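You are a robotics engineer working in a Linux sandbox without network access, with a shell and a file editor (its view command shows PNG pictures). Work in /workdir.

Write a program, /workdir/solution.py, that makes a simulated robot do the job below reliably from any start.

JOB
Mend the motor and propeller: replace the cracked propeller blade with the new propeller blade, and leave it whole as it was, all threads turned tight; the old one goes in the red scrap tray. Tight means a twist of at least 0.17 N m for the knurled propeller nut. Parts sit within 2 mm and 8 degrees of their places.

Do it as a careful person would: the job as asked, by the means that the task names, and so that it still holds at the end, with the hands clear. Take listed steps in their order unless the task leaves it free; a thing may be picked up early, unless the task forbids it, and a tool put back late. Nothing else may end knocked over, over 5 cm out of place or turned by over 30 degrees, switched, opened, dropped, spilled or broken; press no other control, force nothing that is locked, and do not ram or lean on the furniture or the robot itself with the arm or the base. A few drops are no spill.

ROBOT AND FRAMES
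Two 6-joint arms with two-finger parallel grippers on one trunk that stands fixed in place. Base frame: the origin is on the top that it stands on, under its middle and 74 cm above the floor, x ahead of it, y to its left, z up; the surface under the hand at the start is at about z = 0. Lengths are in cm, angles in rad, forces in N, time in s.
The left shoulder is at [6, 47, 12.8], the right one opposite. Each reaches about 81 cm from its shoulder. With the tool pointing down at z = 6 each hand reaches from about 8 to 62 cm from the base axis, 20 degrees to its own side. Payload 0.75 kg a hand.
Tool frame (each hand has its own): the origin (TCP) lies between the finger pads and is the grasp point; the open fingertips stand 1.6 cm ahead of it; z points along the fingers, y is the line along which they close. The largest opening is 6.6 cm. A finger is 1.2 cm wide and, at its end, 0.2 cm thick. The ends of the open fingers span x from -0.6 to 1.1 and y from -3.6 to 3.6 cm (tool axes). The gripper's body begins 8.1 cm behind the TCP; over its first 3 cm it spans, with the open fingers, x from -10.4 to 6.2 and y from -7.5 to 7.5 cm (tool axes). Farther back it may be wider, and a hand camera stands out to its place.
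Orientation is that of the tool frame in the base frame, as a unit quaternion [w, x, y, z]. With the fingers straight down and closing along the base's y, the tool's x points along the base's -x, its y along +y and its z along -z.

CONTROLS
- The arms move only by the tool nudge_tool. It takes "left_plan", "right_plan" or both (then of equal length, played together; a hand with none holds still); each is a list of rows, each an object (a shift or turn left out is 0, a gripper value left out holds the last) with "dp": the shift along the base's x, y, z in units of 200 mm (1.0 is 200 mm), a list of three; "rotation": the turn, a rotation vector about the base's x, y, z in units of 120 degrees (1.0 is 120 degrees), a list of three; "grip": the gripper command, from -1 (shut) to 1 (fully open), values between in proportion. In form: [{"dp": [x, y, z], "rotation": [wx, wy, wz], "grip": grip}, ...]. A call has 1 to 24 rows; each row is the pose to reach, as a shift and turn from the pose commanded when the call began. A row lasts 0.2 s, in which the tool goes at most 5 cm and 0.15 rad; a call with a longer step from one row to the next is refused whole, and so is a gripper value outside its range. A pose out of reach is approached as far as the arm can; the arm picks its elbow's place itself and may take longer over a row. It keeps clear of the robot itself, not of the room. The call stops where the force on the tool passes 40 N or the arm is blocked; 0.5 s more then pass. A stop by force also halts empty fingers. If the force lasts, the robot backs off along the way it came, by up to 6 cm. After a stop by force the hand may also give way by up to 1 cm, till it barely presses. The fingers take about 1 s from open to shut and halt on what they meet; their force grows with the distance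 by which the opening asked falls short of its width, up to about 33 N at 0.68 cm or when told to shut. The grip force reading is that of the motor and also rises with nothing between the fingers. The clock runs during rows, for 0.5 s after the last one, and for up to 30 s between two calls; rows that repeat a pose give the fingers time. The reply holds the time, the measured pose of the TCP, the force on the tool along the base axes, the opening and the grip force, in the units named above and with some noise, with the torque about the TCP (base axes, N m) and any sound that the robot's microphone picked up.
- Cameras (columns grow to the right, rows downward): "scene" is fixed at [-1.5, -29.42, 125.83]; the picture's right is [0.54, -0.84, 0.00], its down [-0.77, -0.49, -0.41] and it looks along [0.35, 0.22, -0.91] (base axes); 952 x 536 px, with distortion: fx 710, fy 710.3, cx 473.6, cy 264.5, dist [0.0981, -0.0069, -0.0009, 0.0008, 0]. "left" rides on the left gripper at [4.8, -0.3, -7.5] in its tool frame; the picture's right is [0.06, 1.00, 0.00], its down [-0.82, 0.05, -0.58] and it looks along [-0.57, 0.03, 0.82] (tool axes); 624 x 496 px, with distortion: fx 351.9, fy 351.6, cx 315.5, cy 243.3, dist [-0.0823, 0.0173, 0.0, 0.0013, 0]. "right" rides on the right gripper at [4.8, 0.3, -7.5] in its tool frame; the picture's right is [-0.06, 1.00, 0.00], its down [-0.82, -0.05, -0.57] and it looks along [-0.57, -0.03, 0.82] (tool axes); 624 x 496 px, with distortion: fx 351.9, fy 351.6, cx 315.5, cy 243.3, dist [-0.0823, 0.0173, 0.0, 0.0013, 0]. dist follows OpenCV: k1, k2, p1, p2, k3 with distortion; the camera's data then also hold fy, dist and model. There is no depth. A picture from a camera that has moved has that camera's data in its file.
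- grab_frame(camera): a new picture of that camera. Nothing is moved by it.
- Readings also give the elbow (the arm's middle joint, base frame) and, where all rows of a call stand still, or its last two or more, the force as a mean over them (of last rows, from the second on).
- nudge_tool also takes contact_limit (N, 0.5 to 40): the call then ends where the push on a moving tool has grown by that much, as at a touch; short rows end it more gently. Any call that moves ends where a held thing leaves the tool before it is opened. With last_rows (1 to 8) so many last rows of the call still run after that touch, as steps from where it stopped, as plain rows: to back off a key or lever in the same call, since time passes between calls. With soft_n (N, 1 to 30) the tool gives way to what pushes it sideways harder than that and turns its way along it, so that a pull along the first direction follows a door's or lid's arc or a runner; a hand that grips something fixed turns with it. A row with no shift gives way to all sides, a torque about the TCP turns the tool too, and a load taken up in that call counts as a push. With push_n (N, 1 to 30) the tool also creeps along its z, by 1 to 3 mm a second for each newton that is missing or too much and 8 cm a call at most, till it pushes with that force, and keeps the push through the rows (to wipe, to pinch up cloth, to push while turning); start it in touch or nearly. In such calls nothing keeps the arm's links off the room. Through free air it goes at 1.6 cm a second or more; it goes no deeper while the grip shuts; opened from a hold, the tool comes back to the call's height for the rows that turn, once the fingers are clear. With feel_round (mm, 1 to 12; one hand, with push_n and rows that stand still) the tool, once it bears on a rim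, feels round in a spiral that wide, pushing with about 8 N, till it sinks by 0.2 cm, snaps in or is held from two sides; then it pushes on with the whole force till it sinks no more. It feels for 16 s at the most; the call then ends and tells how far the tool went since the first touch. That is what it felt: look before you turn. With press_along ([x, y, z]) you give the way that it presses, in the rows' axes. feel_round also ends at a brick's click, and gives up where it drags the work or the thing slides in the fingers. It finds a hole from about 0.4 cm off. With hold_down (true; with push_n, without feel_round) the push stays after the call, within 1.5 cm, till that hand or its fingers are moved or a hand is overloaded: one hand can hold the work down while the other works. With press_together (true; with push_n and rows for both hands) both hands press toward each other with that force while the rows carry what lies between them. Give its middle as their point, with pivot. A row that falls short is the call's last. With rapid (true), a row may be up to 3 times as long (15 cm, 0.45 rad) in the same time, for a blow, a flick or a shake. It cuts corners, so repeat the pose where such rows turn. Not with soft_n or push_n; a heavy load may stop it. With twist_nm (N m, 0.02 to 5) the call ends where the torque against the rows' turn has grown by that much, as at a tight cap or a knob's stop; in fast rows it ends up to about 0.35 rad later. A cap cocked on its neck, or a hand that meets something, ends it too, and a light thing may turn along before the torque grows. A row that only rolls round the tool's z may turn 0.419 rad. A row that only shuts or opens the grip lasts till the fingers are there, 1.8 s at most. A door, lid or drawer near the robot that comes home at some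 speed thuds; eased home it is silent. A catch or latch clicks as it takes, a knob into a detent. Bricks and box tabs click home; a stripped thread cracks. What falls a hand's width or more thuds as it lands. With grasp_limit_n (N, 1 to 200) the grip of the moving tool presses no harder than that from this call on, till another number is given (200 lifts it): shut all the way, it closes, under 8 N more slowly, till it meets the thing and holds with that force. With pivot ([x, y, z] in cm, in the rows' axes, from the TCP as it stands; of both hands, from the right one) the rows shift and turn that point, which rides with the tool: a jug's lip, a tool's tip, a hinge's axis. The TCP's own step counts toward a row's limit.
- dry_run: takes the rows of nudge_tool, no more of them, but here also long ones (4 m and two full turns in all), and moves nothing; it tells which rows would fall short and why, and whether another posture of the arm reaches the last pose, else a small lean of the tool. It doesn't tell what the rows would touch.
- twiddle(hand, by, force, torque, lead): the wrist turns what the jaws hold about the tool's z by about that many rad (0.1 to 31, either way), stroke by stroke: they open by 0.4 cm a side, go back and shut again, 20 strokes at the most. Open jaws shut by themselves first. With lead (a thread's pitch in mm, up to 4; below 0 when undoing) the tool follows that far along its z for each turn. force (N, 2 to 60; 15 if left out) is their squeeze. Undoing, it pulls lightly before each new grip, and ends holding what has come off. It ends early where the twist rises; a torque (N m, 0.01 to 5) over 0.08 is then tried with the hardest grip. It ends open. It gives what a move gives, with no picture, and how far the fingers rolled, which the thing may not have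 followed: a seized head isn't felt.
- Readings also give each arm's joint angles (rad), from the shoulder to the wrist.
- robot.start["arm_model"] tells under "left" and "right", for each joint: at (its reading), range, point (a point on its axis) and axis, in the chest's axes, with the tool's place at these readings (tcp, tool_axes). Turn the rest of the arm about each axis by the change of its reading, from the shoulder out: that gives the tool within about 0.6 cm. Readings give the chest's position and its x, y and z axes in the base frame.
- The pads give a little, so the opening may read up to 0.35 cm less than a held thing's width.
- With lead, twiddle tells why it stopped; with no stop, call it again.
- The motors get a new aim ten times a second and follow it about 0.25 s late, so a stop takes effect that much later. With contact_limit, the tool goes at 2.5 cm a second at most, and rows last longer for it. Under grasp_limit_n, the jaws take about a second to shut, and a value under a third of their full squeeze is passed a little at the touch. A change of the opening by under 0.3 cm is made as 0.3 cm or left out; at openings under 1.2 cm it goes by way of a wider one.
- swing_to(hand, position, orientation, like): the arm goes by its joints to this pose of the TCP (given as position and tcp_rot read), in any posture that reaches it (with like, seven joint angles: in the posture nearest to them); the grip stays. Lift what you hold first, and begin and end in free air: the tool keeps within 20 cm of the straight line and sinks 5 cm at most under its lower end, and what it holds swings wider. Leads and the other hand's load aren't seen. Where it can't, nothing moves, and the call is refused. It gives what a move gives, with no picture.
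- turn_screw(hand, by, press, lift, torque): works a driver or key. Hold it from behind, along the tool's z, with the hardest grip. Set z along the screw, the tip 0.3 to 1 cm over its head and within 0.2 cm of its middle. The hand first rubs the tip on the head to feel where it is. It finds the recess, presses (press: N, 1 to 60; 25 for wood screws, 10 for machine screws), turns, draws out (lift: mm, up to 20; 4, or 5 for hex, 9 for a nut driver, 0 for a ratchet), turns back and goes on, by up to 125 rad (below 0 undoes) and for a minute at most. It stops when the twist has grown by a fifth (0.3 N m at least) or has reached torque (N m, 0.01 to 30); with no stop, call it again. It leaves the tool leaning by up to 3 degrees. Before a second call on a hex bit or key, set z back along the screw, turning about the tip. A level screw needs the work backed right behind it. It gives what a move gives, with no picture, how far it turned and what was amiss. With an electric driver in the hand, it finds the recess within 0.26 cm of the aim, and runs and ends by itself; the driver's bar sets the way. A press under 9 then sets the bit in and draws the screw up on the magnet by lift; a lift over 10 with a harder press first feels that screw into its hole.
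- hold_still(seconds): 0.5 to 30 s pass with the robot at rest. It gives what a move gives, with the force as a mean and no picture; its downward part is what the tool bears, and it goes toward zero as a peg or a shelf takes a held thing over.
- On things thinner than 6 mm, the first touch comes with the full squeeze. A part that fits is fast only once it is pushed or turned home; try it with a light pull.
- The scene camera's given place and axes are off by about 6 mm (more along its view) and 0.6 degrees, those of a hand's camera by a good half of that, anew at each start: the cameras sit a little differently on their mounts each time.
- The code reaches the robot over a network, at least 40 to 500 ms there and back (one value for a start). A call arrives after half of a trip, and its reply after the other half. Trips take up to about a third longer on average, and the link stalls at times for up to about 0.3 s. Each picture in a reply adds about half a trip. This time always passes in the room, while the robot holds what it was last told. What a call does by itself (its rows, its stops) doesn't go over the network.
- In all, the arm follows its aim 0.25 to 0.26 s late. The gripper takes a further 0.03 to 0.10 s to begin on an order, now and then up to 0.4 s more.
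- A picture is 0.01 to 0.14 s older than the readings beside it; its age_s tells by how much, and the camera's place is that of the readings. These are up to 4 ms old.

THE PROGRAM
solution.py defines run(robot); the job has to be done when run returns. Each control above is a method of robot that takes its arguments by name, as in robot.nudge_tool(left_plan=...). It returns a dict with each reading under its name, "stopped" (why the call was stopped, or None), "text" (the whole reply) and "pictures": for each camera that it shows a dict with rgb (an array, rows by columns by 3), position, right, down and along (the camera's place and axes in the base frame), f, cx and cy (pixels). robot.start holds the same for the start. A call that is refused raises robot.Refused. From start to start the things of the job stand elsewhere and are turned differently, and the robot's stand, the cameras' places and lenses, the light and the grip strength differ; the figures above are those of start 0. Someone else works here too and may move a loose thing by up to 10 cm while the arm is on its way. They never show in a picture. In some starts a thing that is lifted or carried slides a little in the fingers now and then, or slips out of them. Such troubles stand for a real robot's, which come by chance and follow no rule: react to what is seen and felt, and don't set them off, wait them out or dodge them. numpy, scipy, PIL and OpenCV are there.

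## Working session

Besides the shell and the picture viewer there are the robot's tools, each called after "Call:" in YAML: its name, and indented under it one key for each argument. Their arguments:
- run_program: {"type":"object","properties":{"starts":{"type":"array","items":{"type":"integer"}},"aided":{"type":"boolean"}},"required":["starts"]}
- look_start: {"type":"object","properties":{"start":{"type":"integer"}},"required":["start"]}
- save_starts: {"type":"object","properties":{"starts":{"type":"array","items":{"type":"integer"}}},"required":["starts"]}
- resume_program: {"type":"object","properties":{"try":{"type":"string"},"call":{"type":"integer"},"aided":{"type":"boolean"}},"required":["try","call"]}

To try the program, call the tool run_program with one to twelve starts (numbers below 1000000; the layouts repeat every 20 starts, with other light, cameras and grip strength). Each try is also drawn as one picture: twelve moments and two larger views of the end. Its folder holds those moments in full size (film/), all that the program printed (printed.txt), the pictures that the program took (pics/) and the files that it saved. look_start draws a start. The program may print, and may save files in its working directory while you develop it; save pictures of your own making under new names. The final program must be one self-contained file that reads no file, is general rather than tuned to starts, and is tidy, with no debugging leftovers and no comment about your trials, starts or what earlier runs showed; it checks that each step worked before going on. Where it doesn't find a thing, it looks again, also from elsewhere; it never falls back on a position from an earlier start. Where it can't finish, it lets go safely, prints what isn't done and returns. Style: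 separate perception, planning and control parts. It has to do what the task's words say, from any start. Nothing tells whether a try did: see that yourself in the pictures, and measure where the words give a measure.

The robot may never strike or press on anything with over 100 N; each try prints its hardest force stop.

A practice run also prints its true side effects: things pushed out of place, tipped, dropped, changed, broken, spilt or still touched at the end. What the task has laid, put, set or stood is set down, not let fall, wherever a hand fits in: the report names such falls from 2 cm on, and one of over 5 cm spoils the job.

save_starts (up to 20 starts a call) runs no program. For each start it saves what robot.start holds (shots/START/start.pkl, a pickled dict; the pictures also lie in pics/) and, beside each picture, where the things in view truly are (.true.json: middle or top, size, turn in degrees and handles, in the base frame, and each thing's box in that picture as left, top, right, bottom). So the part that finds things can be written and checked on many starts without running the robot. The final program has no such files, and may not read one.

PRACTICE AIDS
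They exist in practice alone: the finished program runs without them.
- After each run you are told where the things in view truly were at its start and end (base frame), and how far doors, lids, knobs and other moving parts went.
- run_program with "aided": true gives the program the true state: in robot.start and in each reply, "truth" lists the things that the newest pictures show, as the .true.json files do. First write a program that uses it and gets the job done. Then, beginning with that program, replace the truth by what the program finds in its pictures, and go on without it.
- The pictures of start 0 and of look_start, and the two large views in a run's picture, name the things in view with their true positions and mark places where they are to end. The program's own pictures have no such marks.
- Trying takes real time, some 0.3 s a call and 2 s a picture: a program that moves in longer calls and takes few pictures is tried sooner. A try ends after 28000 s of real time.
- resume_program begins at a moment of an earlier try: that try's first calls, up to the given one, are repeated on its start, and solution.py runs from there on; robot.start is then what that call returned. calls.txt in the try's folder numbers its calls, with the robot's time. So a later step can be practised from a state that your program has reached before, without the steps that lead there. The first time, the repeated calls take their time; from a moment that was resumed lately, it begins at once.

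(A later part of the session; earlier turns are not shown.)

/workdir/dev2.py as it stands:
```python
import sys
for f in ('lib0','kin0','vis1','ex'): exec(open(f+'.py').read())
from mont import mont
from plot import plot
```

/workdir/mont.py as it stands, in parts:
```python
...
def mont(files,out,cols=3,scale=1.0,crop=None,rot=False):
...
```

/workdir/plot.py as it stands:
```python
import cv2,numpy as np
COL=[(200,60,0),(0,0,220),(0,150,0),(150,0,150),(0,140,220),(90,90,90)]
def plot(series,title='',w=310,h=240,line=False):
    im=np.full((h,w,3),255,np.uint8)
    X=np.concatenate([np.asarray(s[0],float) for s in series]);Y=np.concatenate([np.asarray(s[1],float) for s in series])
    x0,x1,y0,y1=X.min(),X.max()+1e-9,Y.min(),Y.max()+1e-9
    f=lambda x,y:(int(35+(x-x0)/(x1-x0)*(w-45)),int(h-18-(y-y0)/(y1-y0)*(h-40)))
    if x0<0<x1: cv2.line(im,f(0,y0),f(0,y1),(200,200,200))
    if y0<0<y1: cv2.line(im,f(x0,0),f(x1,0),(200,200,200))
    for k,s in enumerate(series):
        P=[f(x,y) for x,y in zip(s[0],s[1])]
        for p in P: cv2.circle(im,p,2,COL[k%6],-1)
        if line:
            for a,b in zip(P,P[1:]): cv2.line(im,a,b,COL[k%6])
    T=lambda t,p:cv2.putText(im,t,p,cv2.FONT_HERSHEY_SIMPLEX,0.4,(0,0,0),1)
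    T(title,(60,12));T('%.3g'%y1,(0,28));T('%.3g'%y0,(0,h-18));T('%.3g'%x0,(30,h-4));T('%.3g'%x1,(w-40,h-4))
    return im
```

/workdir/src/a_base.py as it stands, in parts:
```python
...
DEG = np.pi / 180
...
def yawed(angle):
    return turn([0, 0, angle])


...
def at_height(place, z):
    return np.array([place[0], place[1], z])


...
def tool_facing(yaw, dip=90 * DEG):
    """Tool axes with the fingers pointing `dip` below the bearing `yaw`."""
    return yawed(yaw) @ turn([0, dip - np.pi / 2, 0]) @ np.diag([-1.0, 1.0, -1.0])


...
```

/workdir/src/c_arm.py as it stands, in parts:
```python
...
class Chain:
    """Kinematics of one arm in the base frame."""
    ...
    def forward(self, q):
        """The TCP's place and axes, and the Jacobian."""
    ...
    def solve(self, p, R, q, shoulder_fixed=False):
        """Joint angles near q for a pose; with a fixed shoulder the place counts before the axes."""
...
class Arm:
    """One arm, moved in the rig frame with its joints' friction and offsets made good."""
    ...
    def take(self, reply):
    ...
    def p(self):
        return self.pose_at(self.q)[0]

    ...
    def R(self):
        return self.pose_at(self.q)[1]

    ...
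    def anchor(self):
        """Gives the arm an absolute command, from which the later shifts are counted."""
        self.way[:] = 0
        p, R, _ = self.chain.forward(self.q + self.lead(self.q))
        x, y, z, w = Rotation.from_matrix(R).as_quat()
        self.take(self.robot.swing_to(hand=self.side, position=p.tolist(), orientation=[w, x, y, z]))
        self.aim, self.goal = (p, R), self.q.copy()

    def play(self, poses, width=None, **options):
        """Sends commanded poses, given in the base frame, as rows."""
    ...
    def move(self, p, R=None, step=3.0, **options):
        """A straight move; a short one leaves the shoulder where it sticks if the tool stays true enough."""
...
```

```bash
cd /workdir && cat > an11.py <<'E'
exec(open('dev2.py').read())
st,d=pickle.load(open('runs/013_start0/id.pkl','rb')); K=Kin(st,'right')
S=[(x[1],x[2],x[3]) for x in d]
sets={'013':S}
for f in ('012_start0','012_start2'):
    st,d=pickle.load(open(f'runs/{f}/id.pkl','rb')); sets[f]=[(*Kin(st,'right').fk(x[0]),x[2]) for x in d]
for name,S in sets.items():
    Q=np.array([K.ik(np.array(r['right_position']),q2R(r['right_tcp_rot']),np.array(r['right_joint angles'])[K.idx]) for _,_,r in S])
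    for g in (0.001,0.05,0.1,0.15,0.2,0.25):
        C=np.array([K.ik(np.round(p/g)*g,R,q) for (p,R,_),q in zip(S,Q)])
        print(name,g,np.diff(C-Q,axis=0).std(0)*1000)
st,d=pickle.load(open('runs/012_start0/id.pkl','rb'))
S=sets['012_start0']; Q=np.array([K.ik(np.array(r['right_position']),q2R(r['right_tcp_rot']),np.array(r['right_joint angles'])[K.idx]) for _,_,r in S])
for k in range(0,48): print(k,S[k][0].round(3)*10,((d[k][0]-Q[k])*1000).round(0), ((Q[k]-Q[k-1])*1000).round(0))
E
python3 an11.py
```

```text
013 0.001 [0.41 1.89 4.2  0.62 3.08 0.64]
013 0.05 [0.55 1.99 4.29 0.62 3.08 0.72]
013 0.1 [0.69 2.78 5.58 0.62 3.6  0.85]
013 0.15 [0.8  2.99 5.72 0.62 3.67 0.93]
013 0.2 [1.02 3.37 6.19 0.62 3.68 1.11]
013 0.25 [1.02 3.56 6.69 0.62 4.08 1.16]
012_start0 0.001 [1.05 4.24 5.18 2.68 5.06 1.37]
012_start0 0.05 [1.13 4.22 5.14 2.68 4.95 1.46]
012_start0 0.1 [1.28 4.67 6.56 2.68 5.57 1.54]
012_start0 0.15 [1.58 5.15 7.81 2.67 5.88 1.81]
012_start0 0.2 [2.15 5.93 9.83 2.68 7.02 2.46]
012_start0 0.25 [ 2.37  6.48 10.68  2.68  7.09  2.59]
012_start2 0.001 [1.01 4.12 5.02 2.63 3.93 1.23]
012_start2 0.05 [1.12 4.08 4.8  2.63 3.88 1.31]
012_start2 0.1 [1.18 4.96 7.12 2.62 4.84 1.38]
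012_start2 0.15 [1.6  5.16 7.68 2.63 4.98 1.74]
012_start2 0.2 [1.99 5.68 9.4  2.62 6.04 2.01]
012_start2 0.25 [ 2.26  6.65 11.63  2.63  7.03  2.33]
0 [219.19  30.49 159.32] [ 3. -6. -5. -0. -0.  6.] [-14. -38.  28. -23. -21. -20.]
1 [218.37  30.97 158.64] [  2.  -2. -14.   2.   7.   5.] [ 1. -1.  6.  0. -5.  1.]
2 [217.55  31.45 157.96] [  1.   1. -18.   4.  11.   4.] [ 3.  0.  1.  0. -1.  3.]
3 [216.74  31.93 157.28] [  2.  -8. -12.   0.   4.   4.] [-0. 11. -9.  6.  8.  0.]
4 [215.92  32.4  156.6 ] [  1.  -9. -10.   2.   5.   4.] [ 2.  4. -5.  0.  1.  2.]
5 [215.1   32.87 155.92] [  1.  -8. -10.   4.   5.   3.] [ 2.  2. -3.  0.  1.  2.]
6 [214.28  33.34 155.24] [  1. -16.   1.   3.  -6.   3.] [  1.  11. -14.   3.  13.   1.]
7 [213.45  33.8  154.56] [  2. -13.  -1.   5.  -4.   4.] [ 0.  0. -0.  0. -0.  0.]
8 [212.63  34.27 153.88] [  2. -12.  -3.   6.  -3.   4.] [ 0.  2. -2.  1.  2.  0.]
9 [211.8   34.72 153.2 ] [ 2. -9. -6.  2.  1.  4.] [ 1.  0.  1.  6. -3.  2.]
10 [210.98  35.18 152.52] [ 3. -9. -7.  4.  0.  3.] [ 0.  2. -3. -0.  3.  2.]
11 [210.15  35.63 151.83] [  2. -11.  -3.   6.  -3.   2.] [ 2.  5. -7.  1.  6.  2.]
12 [209.32  36.08 151.15] [  3.  -6. -12.   3.   6.   2.] [ 1. -2.  5.  5. -7.  1.]
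13 [208.49  36.52 150.47] [  3.  -5. -15.   4.   3.   3.] [0. 2. 0. 0. 5. 0.]
14 [208.49  36.52 150.47] [  3.  -4. -17.   5.   5.   2.] [ 1. -1.  2. -1. -2.  1.]
15 [208.49  36.52 150.47] [  2.  -5. -15.   5.   5.   2.] [ 0.  1. -2.  0.  1.  0.]
16 [208.49  36.52 150.47] [  2.  -5. -14.   5.   4.   3.] [ 0.  0. -1. -0.  0. -1.]
17 [209.32  36.08 151.15] [  0. -10. -10.   3.   3.   2.] [ 1.  2. -1.  0. -1.  1.]
18 [210.15  35.63 151.83] [ -0. -15.  -3.   0.  -2.   1.] [-0.  2. -4.  1.  3. -0.]
19 [210.98  35.18 152.52] [ -2. -18.   0.  -0.  -6.  -0.] [ 0. -0. -1. -2.  2.  0.]
20 [211.8   34.72 153.2 ] [ -2. -22.  -9.  -3.   7.  -2.] [ -1.   1.  12.   0. -15.   1.]
21 [212.63  34.27 153.88] [ -2. -26.  -5.  -4.   5.  -2.] [-1.  1. -1. -0.  0. -1.]
22 [213.45  33.8  154.56] [ -1. -28.  -2.  -6.   3.  -1.] [-2. -1.  1. -0.  0. -2.]
23 [214.28  33.34 155.24] [ -1. -32.   2.  -2.  -8.  -1.] [-1.  1. -2. -7.  8. -1.]
24 [215.1   32.87 155.92] [ -3. -34.   7.  -4. -13.  -2.] [ 0. -1. -2.  0.  3.  0.]
25 [215.92  32.4  156.6 ] [ -4. -37.  -6.  -3.   2.  -3.] [  0.   0.  16.  -3. -17.  -0.]
26 [216.74  31.93 157.28] [ -2. -41.  -1.  -5.  -0.  -1.] [-3.  1. -1. -0.  1. -3.]
27 [217.55  31.45 157.96] [ -1. -43.   2.  -6.  -3.  -0.] [-2. -1. -0. -0.  1. -2.]
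28 [218.37  30.97 158.64] [ -2. -45.  -0.  -3.  -0.  -0.] [-1. -1.  5. -6. -5. -1.]
29 [219.19  30.49 159.32] [ -1. -49.   4.  -4.  -6.  -0.] [-1.  0. -1. -0.  4. -1.]
30 [220.  30. 160.] [ -2. -49.   4.  -2.  -5.   1.] [-1. -2.  4. -4. -3. -3.]
31 [220.81  29.51 160.68] [ -2. -52.   7.  -4.  -8.   1.] [-1. -0. -0. -0.  1. -1.]
32 [221.62  29.02 161.36] [ -1. -52.  10.  -5. -11.   2.] [-2. -3.  0. -1.  1. -2.]
33 [222.43  28.52 162.04] [ -1. -56.  15.  -2. -14.   3.] [-1.  1. -2. -4.  2. -1.]
34 [223.24  28.02 162.71] [ -1. -49.   5.  -5.  -8.   2.] [ -0. -10.  13.   1.  -9.  -0.]
35 [224.05  27.52 163.39] [ -2. -48.   4.  -7. -10.   1.] [-0. -4.  4. -0. -0. -0.]
36 [224.85  27.01 164.07] [ -3. -48.   1.  -5.  -7.   1.] [-0. -3.  6. -4. -5. -0.]
37 [225.66  26.5  164.75] [ -2. -53.   8.  -7. -14.   2.] [-2.  2. -3. -1.  5. -2.]
38 [226.46  25.99 165.42] [ -3. -42.  -6.  -4.   2.  -1.] [  1. -13.  17.  -5. -17.   2.]
39 [227.26  25.48 166.1 ] [ -2. -46.  -2.  -6.  -1.  -3.] [-2.  1. -1. -0.  0.  1.]
40 [228.06  24.96 166.78] [ -2. -47.  -2.  -2.  -1.  -3.] [-0. -2.  3. -6. -2. -1.]
41 [228.86  24.44 167.45] [ -3. -47.   1.  -5.  -3.  -2.] [-0. -3.  0.  0.  0. -2.]
42 [229.66  23.91 168.13] [ -4. -50.   4.  -2.  -6.  -4.] [-0.  1. -1. -4.  1.  1.]
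43 [230.45  23.39 168.8 ] [ -5. -51.   5.  -4.  -8.  -3.] [-0. -2.  3. -0. -0. -2.]
44 [231.25  22.86 169.48] [ -4. -53.   7.  -6. -10.  -2.] [-2. -1.  1. -0.  0. -2.]
45 [231.25  22.86 169.48] [ -3. -52.   6.  -2.  -8.  -1.] [-1. -1.  0. -4. -2. -1.]
46 [231.25  22.86 169.48] [ -2. -52.   7.  -2.  -9.  -2.] [-0. -0. -1. -0.  1.  1.]
47 [231.25  22.86 169.48] [ -3. -51.   7.  -1.  -9.  -3.] [ 1. -1.  1. -1. -1.  1.]
```

```bash
cd /workdir && cat > body.py <<'E'
import pickle
np.set_printoptions(suppress=True,linewidth=220,precision=2)
def run(robot):
    L=Arm(robot,'left'); R=Arm(robot,'right'); L.anchor(); R.anchor()
    L.move(np.array([30,34,24.]),tool_facing(0))
    W=tool_facing(72*DEG); c=np.array([22,3,17.])
    R.move(at_height(c,19),W); R.move(c,W); R.move(c,W)
    q=R.chain.solve(*R.aim,R.q); out=[]
    for j,s,n in ((2,1,36),(4,1,30),(3,1,24),(2,-1,30)):
        for k in range(n):
            q[j]+=s*0.0012; R.play([R.chain.forward(q)[:2]]); out.append((q.copy(),R.q.copy(),R.aim))
    pickle.dump(out,open('log.pkl','wb'))
E
cat src/a_base.py src/c_arm.py body.py > solution.py
cat > an12.py <<'E'
exec(open('dev2.py').read())
d=pickle.load(open(f'runs/{sys.argv[1]}/log.pkl','rb')); C=np.array([x[0] for x in d])*1000;Q=np.array([x[1] for x in d])*1000;t=np.arange(len(d))
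mont([plot([(t,C[:,j]-C[0,j]),(t,Q[:,j]-C[0,j])],'j%d cmd(blue) q(red)'%j,w=620,h=300,line=True) for j in range(6)],'tmp/m.png',3)
E
```

```text
(no output)
```

Call:
run_program:
  starts: [0]
  aided: true

```text
start 0: the program ran to its end; ended at 100 s after 126 calls; force stops 0; side effects: none; picture: runs/015_start0/film.png
truly, at the start (base frame, cm): black cross mount middle [33.0, -1.5, 4.8], turned -90.0 degrees; red motor bell middle [33.0, -1.5, 8.8], turned -90.0 degrees; silver drive collar middle [33.0, -1.5, 8.2], turned -90.0 degrees; grey propeller hub middle [33.0, -1.5, 9.2], turned 180.0 degrees; propeller blade middle [41.5, 16.4, 1.5], turned -90.0 degrees; propeller blade middle [36.1, -6.8, 9.3], turned -60.0 degrees; propeller blade middle [36.1, 3.8, 9.3], turned 60.0 degrees; blue hub plate middle [33.0, -1.5, 10.1], turned -90.0 degrees; white spinner back plate middle [33.0, -1.5, 10.9], turned -90.0 degrees; orange spinner middle [33.0, -1.5, 13.3], turned -90.0 degrees; cracked propeller blade middle [26.9, -1.5, 9.3], turned -180.0 degrees; red scrap tray top [45.5, -20.5, 1.6], turned 90.0 degrees; motor stand middle [33.0, -1.5, 3.0], turned -90.0 degrees; red scrap tray middle [45.5, -20.5, 2.3], turned -90.0 degrees; motor building board middle [37.0, -1.5, 0.6], turned -90.0 degrees; blue club t-shirt middle [30.0, -48.2, 5.3], its own corners (two of the hem, then the upper outer ends) [[42.1, -46.1, 5.5], [41.7, -52.6, 5.0], [33.0, -55.3, 5.1], [33.5, -41.0, 5.3]], the middle of its top edge [42.6, -48.2, 4.9], 27% lying open
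truly, at the end (base frame, cm): black cross mount middle [33.0, -1.5, 4.8], turned -90.0 degrees; red motor bell middle [33.0, -1.5, 8.8], turned -90.0 degrees; silver drive collar middle [33.0, -1.5, 8.2], turned -90.0 degrees; grey propeller hub middle [33.0, -1.5, 9.2], turned 180.0 degrees; propeller blade middle [41.5, 16.4, 1.5], turned -90.0 degrees; propeller blade middle [36.1, -6.8, 9.3], turned -60.0 degrees; propeller blade middle [36.1, 3.8, 9.3], turned 60.0 degrees; blue hub plate middle [33.0, -1.5, 10.1], turned -90.0 degrees; white spinner back plate middle [33.0, -1.5, 10.9], turned -90.0 degrees; orange spinner middle [33.0, -1.5, 13.3], turned -90.0 degrees; cracked propeller blade middle [26.9, -1.5, 9.3], turned -180.0 degrees; red scrap tray top [45.5, -20.5, 1.6], turned 90.0 degrees; motor stand middle [33.0, -1.5, 3.0], turned -90.0 degrees; motor building board middle [37.0, -1.5, 0.6], turned -90.0 degrees; red scrap tray middle [45.5, -20.5, 2.3], turned -90.0 degrees
```

```bash
cd /workdir && python3 an12.py 015_start0
```

```text
(no output)
```

View /workdir/tmp/m.png

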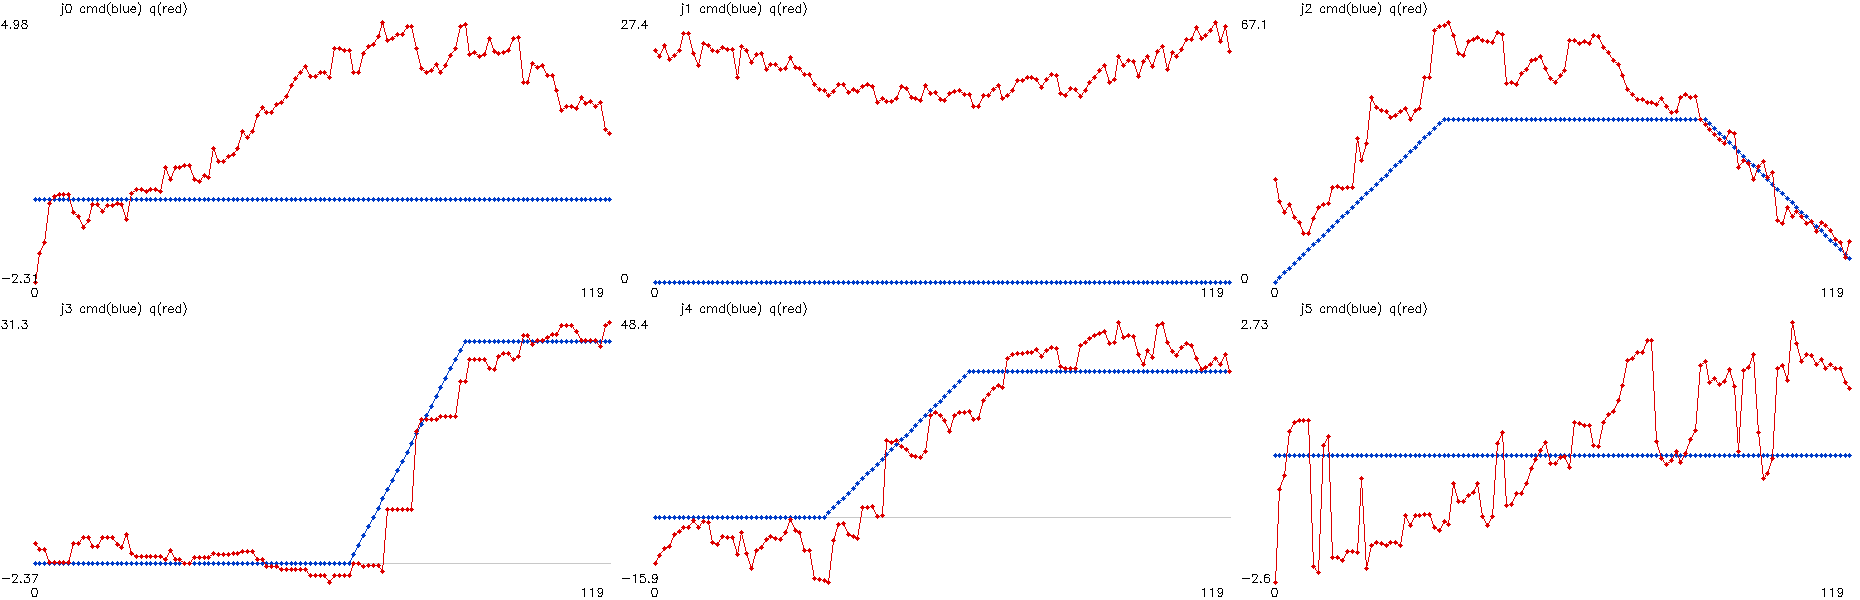

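```bash
cd /workdir && cat > body.py <<'E'
import pickle
np.set_printoptions(suppress=True,linewidth=220,precision=2)
def run(robot):
    L=Arm(robot,'left'); R=Arm(robot,'right'); L.anchor(); R.anchor()
    L.move(np.array([30,34,24.]),tool_facing(0))
    W=tool_facing(72*DEG); c=np.array([22,3,17.])
    R.move(at_height(c,19),W); R.move(c,W); R.move(c,W)
    q=R.chain.solve(*R.aim,R.q); out=[]
    for mode,s in (('wiggle',1),('swing',-1),('hold',1),('back',-1)):
        for k in range(24):
            q[2]+=s*0.002; p,A=R.chain.forward(q)[:2]
            if mode=='wiggle': R.play([(p,A@yawed(a)) for a in (0.04,-0.04,0.04,0)])
            elif mode=='hold': R.play([(p,A)]*5)
            elif mode=='back': R.play([R.chain.forward(q+[0,0,-0.03,0,0,0])[:2],(p,A),(p,A)])
            else:
                x,y,z,w=Rotation.from_matrix(A).as_quat(); R.take(robot.swing_to(hand='right',position=p.tolist(),orientation=[w,x,y,z])); R.aim=(p,A)
            out.append((q.copy(),np.array(R.reply['right_joint angles'])[Chain.JOINTS],R.aim))
    pickle.dump(out,open('log.pkl','wb'))
E
cat src/a_base.py src/c_arm.py body.py > solution.py
```

```text
(no output)
```

Call:
run_program:
  starts: [0]
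  aided: true

```text
start 0: the program ran to its end; ended at 123 s after 102 calls; force stops 0; side effects: none; picture: runs/016_start0/film.png
truly, at the start (base frame, cm): black cross mount middle [33.0, -1.5, 4.8], turned -90.0 degrees; red motor bell middle [33.0, -1.5, 8.8], turned -90.0 degrees; silver drive collar middle [33.0, -1.5, 8.2], turned -90.0 degrees; grey propeller hub middle [33.0, -1.5, 9.2], turned 180.0 degrees; propeller blade middle [41.5, 16.4, 1.5], turned -90.0 degrees; propeller blade middle [36.1, -6.8, 9.3], turned -60.0 degrees; propeller blade middle [36.1, 3.8, 9.3], turned 60.0 degrees; blue hub plate middle [33.0, -1.5, 10.1], turned -90.0 degrees; white spinner back plate middle [33.0, -1.5, 10.9], turned -90.0 degrees; orange spinner middle [33.0, -1.5, 13.3], turned -90.0 degrees; cracked propeller blade middle [26.9, -1.5, 9.3], turned -180.0 degrees; red scrap tray top [45.5, -20.5, 1.6], turned 90.0 degrees; motor stand middle [33.0, -1.5, 3.0], turned -90.0 degrees; red scrap tray middle [45.5, -20.5, 2.3], turned -90.0 degrees; motor building board middle [37.0, -1.5, 0.6], turned -90.0 degrees; blue club t-shirt middle [30.0, -48.2, 5.3], its own corners (two of the hem, then the upper outer ends) [[42.1, -46.1, 5.5], [41.7, -52.6, 5.0], [33.0, -55.3, 5.1], [33.5, -41.0, 5.3]], the middle of its top edge [42.6, -48.2, 4.9], 27% lying open
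truly, at the end (base frame, cm): black cross mount middle [33.0, -1.5, 4.8], turned -90.0 degrees; red motor bell middle [33.0, -1.5, 8.8], turned -90.0 degrees; silver drive collar middle [33.0, -1.5, 8.2], turned -90.0 degrees; grey propeller hub middle [33.0, -1.5, 9.2], turned 180.0 degrees; propeller blade middle [41.5, 16.4, 1.5], turned -90.0 degrees; propeller blade middle [36.1, -6.8, 9.3], turned -60.0 degrees; propeller blade middle [36.1, 3.8, 9.3], turned 60.0 degrees; blue hub plate middle [33.0, -1.5, 10.1], turned -90.0 degrees; white spinner back plate middle [33.0, -1.5, 10.9], turned -90.0 degrees; orange spinner middle [33.0, -1.5, 13.3], turned -90.0 degrees; cracked propeller blade middle [26.9, -1.5, 9.3], turned -180.0 degrees; red scrap tray top [45.5, -20.5, 1.6], turned 90.0 degrees; motor stand middle [33.0, -1.5, 3.0], turned -90.0 degrees; motor building board middle [37.0, -1.5, 0.6], turned -90.0 degrees; red scrap tray middle [45.5, -20.5, 2.3], turned -90.0 degrees
```

```bash
cd /workdir && python3 an12.py 016_start0
```

```text
(no output)
```

View /workdir/tmp/m.png

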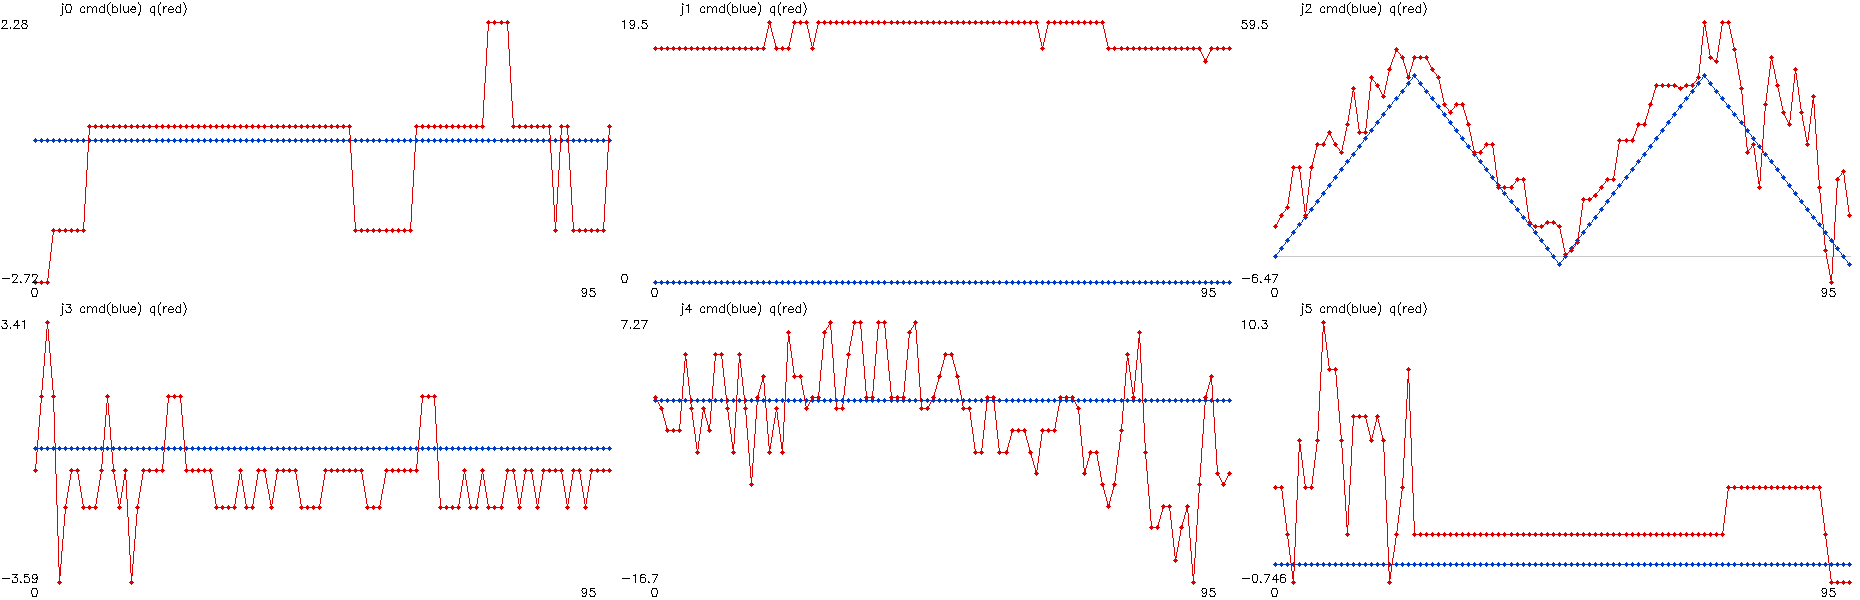

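```bash
cd /workdir; ls; ls src runs; cat src/a_base.py; cat src/c_arm.py
```

```text
an1.py
an10.py
an11.py
an12.py
an2.py
an3.py
an4.py
an5.py
an6.py
an7.py
an8.py
an9.py
body.py
dev.py
dev1.py
dev2.py
ex.py
fing.py
kin0.py
lib0.py
mk.sh
mont.py
pics
plot.py
runs
shots
solution.py
src
start0
tmp
vis0.py
vis1.py
runs:
002_start0
003_start0
003_start1
004_start0
004_start2
005_start0
006_start0
006_start2
006_start5
007_start0
008_start0
009_start0
010_start0
011_start0
012_start0
012_start2
013_start0
014_start0
015_start0
016_start0

src:
a_base.py
c_arm.py
"""Replaces the cracked blade of a model propeller.

The right hand takes the propeller apart and builds it up again; the left hand
holds the motor bell against pulling and twisting and fetches the new blade.
All places are found with the hand cameras and are given in the rig frame: its
origin lies on the table under the motor's axis, its axes run along the board.
Lengths are in cm, angles in rad, forces in N.
"""
import cv2
import numpy as np
from scipy.optimize import least_squares
from scipy.spatial.transform import Rotation

# ---------------------------------------------------------------------------
# Geometry
# ---------------------------------------------------------------------------
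DEG = np.pi / 180
UP = np.array([0.0, 0.0, 1.0])


def turn(vector):
    return Rotation.from_rotvec(vector).as_matrix()


def turn_of(matrix):
    return Rotation.from_matrix(matrix).as_rotvec()


def yawed(angle):
    return turn([0, 0, angle])


def heading(angle):
    return np.array([np.cos(angle), np.sin(angle), 0.0])


def bearing(vector):
    return np.arctan2(vector[1], vector[0])


def wrapped(angle):
    return (angle + np.pi) % (2 * np.pi) - np.pi


def unit(vector):
    return vector / (np.linalg.norm(vector, axis=-1, keepdims=True) + 1e-12)


def at_height(place, z):
    return np.array([place[0], place[1], z])


def ramp(value, zero, one):
    """0 at `zero`, 1 at `one`, level beyond."""
    return np.clip((value - zero) / (one - zero), 0, 1)


def tool_facing(yaw, dip=90 * DEG):
    """Tool axes with the fingers pointing `dip` below the bearing `yaw`."""
    return yawed(yaw) @ turn([0, dip - np.pi / 2, 0]) @ np.diag([-1.0, 1.0, -1.0])


class Unfinished(Exception):
    """A step of the job could not be done."""


# ---------------------------------------------------------------------------
# Control
# ---------------------------------------------------------------------------
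class Chain:
    """Kinematics of one arm in the base frame."""
    JOINTS = [0, 1, 3, 4, 5, 6]

    def __init__(self, start, side):
        model, chest = start['arm_model'][side], np.array(start['chest position'])
        self.home = np.array(model['at'])[self.JOINTS]
        self.range = np.array(model['range'])[self.JOINTS]
        self.points = np.array(model['point'])[self.JOINTS] + chest
        self.axes = unit(np.array(model['axis'])[self.JOINTS])
        self.tcp = np.array(model['tcp']) + chest
        self.tool = Rotation.from_matrix(np.array(model['tool_axes']).T).as_matrix()

    def forward(self, q):
        """The TCP's place and axes, and the Jacobian."""
        axes, points, R, t = [], [], np.eye(3), np.zeros(3)
        for axis, point, own in zip(self.axes, self.points, turn(self.axes * (q - self.home)[:, None])):
            axes.append(R @ axis)
            points.append(R @ point + t)
            t, R = t + R @ (point - own @ point), R @ own
        p = R @ self.tcp + t
        return p, R @ self.tool, np.vstack([np.cross(axes, p - np.array(points)).T, np.transpose(axes)])

    def solve(self, p, R, q, shoulder_fixed=False):
        """Joint angles near q for a pose; with a fixed shoulder the place counts before the axes."""
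        q, weight = np.array(q, float), np.repeat([1.0, 1.0 if shoulder_fixed else 20.0], 3)
        for _ in range(30):
            now, axes, J = self.forward(q)
            J = J * weight[:, None]
            if shoulder_fixed:
                J[:, 1] = 0
            error = np.r_[p - now, turn_of(R @ axes.T)] * weight
            step = np.linalg.solve(J.T @ J + 0.02 * np.eye(6), J.T @ error)
            q += step * min(1.0, 0.25 / (np.abs(step).max() + 1e-12))
            if np.abs(step).max() < 2e-5:
                break
        return q


class Arm:
    """One arm, moved in the rig frame with its joints' friction and offsets made good."""
    DEAD_BAND = np.array([2.0, 20.0, 3.0, 3.0, 2.0, 3.0]) / 1000

    def __init__(self, robot, side):
        self.robot, self.side = robot, side
        self.chain = Chain(robot.start, side)
        self.errors = np.zeros(9)       # joint offsets, then the rig's x, y and yaw in the base frame
        self.trim = np.zeros(6)         # how far each joint's command has to lead
        self.way = np.zeros(6)          # the way each joint was last sent
        self.take(robot.start)
        self.aim = self.chain.forward(self.q)[:2]
        self.goal = self.q.copy()

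    def take(self, reply):
        read = lambda name: reply[f'{self.side}_{name}']
        w, x, y, z = read('tcp_rot')
        self.q = self.chain.solve(np.array(read('position')), Rotation.from_quat([x, y, z, w]).as_matrix(),
                                  np.array(read('joint angles'))[Chain.JOINTS])
        self.width, self.squeeze = read('gripper_width'), read('grasp_force')
        self.force, self.moment = np.array(read('ft_force')), np.array(read('moment'))
        self.reply = reply

    def pose_at(self, q, errors=None):
        errors = self.errors if errors is None else errors
        p, R, _ = self.chain.forward(q + errors[:6])
        back = yawed(-errors[8])
        return back @ (p - at_height(errors[6:8], 0)), back @ R

    def joints_for(self, p, R, near, shoulder_fixed=False):
        rig, offsets = yawed(self.errors[8]), self.errors[:6]
        return self.chain.solve(rig @ p + at_height(self.errors[6:8], 0), rig @ R, near + offsets, shoulder_fixed) - offsets

    @property
    def p(self):
        return self.pose_at(self.q)[0]

    @property
    def R(self):
        return self.pose_at(self.q)[1]

    def lead(self, q):
        """Command minus joint angles at rest: sag, dead band and trim."""
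        reach = np.linalg.norm((self.chain.forward(q)[0] - self.chain.points[0])[:2])
        return self.trim + self.way * self.DEAD_BAND + np.array([0, -0.00047, -0.0001, 0, 0, 0]) * reach

    def anchor(self):
        """Gives the arm an absolute command, from which the later shifts are counted."""
        self.way[:] = 0
        p, R, _ = self.chain.forward(self.q + self.lead(self.q))
        x, y, z, w = Rotation.from_matrix(R).as_quat()
        self.take(self.robot.swing_to(hand=self.side, position=p.tolist(), orientation=[w, x, y, z]))
        self.aim, self.goal = (p, R), self.q.copy()

    def play(self, poses, width=None, **options):
        """Sends commanded poses, given in the base frame, as rows."""
        for first in range(0, len(poses), 24):
            part = poses[first:first + 24]
            rows = [{'dp': ((p - self.aim[0]) / 20).tolist(),
                     'rotation': (turn_of(R @ self.aim[1].T) / (120 * DEG)).tolist()} for p, R in part]
            if width is not None:
                for row in rows:
                    row['grip'] = float(np.clip(width / 3.3 - 1, -1, 1))
            self.take(self.robot.nudge_tool(**{f'{self.side}_plan': rows}, **options))
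            self.aim = part[-1]
            if self.reply['stopped']:
                self.way[:] = 0
                self.aim, self.goal = self.chain.forward(self.q + self.lead(self.q))[:2], self.q.copy()
                return False
        return True

    def follow(self, path, shoulder_fixed=False, learn=True, rest=0, **options):
        """Leads the joints through a list of angles."""
        poses, last, previous = [], self.q, self.aim
        for q in path:
            moving = np.abs(q - last) > 0.001
            self.way = np.where(moving, np.sign(q - last), self.way)
            last = np.where(moving, q, last)
            if shoulder_fixed:
                self.way[1] = 0
            p, R, _ = self.chain.forward(q + self.lead(q))
            shift, spin = p - previous[0], turn_of(R @ previous[1].T)
            count = int(max(np.linalg.norm(shift) / 4.8, np.linalg.norm(spin) / 0.145)) + 1
            poses += [(previous[0] + shift * k / count, turn(spin * k / count) @ previous[1]) for k in range(1, count + 1)]
            previous = p, R
        self.goal = path[-1]
        done = self.play(poses + poses[-1:] * rest, **options)
        if done and learn:
            self.trim = np.clip(self.trim + 0.6 * np.clip(self.goal - self.q, -0.02, 0.02), -0.04, 0.04)
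        return done

    def move(self, p, R=None, step=3.0, **options):
        """A straight move; a short one leaves the shoulder where it sticks if the tool stays true enough."""
        start, axes = self.pose_at(self.q)
        R = self.pose_at(self.goal)[1] if R is None else R
        shift, spin = p - start, turn_of(R @ axes.T)
        lean = turn_of(self.pose_at(self.joints_for(p, R, self.q, True))[1] @ R.T)
        fixed = np.linalg.norm(shift) < 4 and np.linalg.norm(lean) < 0.8 * DEG
        count, path = int(max(np.linalg.norm(shift) / step, np.linalg.norm(spin) / 0.12)) + 1, [self.q]
        for k in np.arange(1, count + 1) / count:
            path.append(self.joints_for(start + shift * k, turn(spin * k) @ axes, path[-1], fixed))
        return self.follow(path[1:], fixed, **options)

    def settle(self, p, R, across=0.06, along=0.08, tries=6, **options):
        """Moves to a pose and corrects until the readings agree with it."""
        for _ in range(tries):
            error = p - self.p
            if (np.linalg.norm(error[:2]) < across and abs(error[2]) < along
                    and np.linalg.norm(turn_of(R @ self.R.T)) < 1.3 * DEG):
                return True
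            if not self.move(p, R, rest=1, **{'step': 1.5, **options}):
                break
        return False

    def roll(self, angle, **options):
        """Turns the last joint alone."""
        p, R = self.aim
        count = int(abs(angle) / 0.4) + 1
        poses = [(p, R @ yawed(angle * k / count)) for k in range(1, count + 1)]
        self.goal = self.goal + np.r_[np.zeros(5), angle]
        half = count // 2 if abs(angle) > 3 else 0
        return (not half or self.play(poses[:half], **options)) and self.play(poses[half:], **options)

    def grip(self, width, **options):
        self.play([self.aim], width, **options)
```

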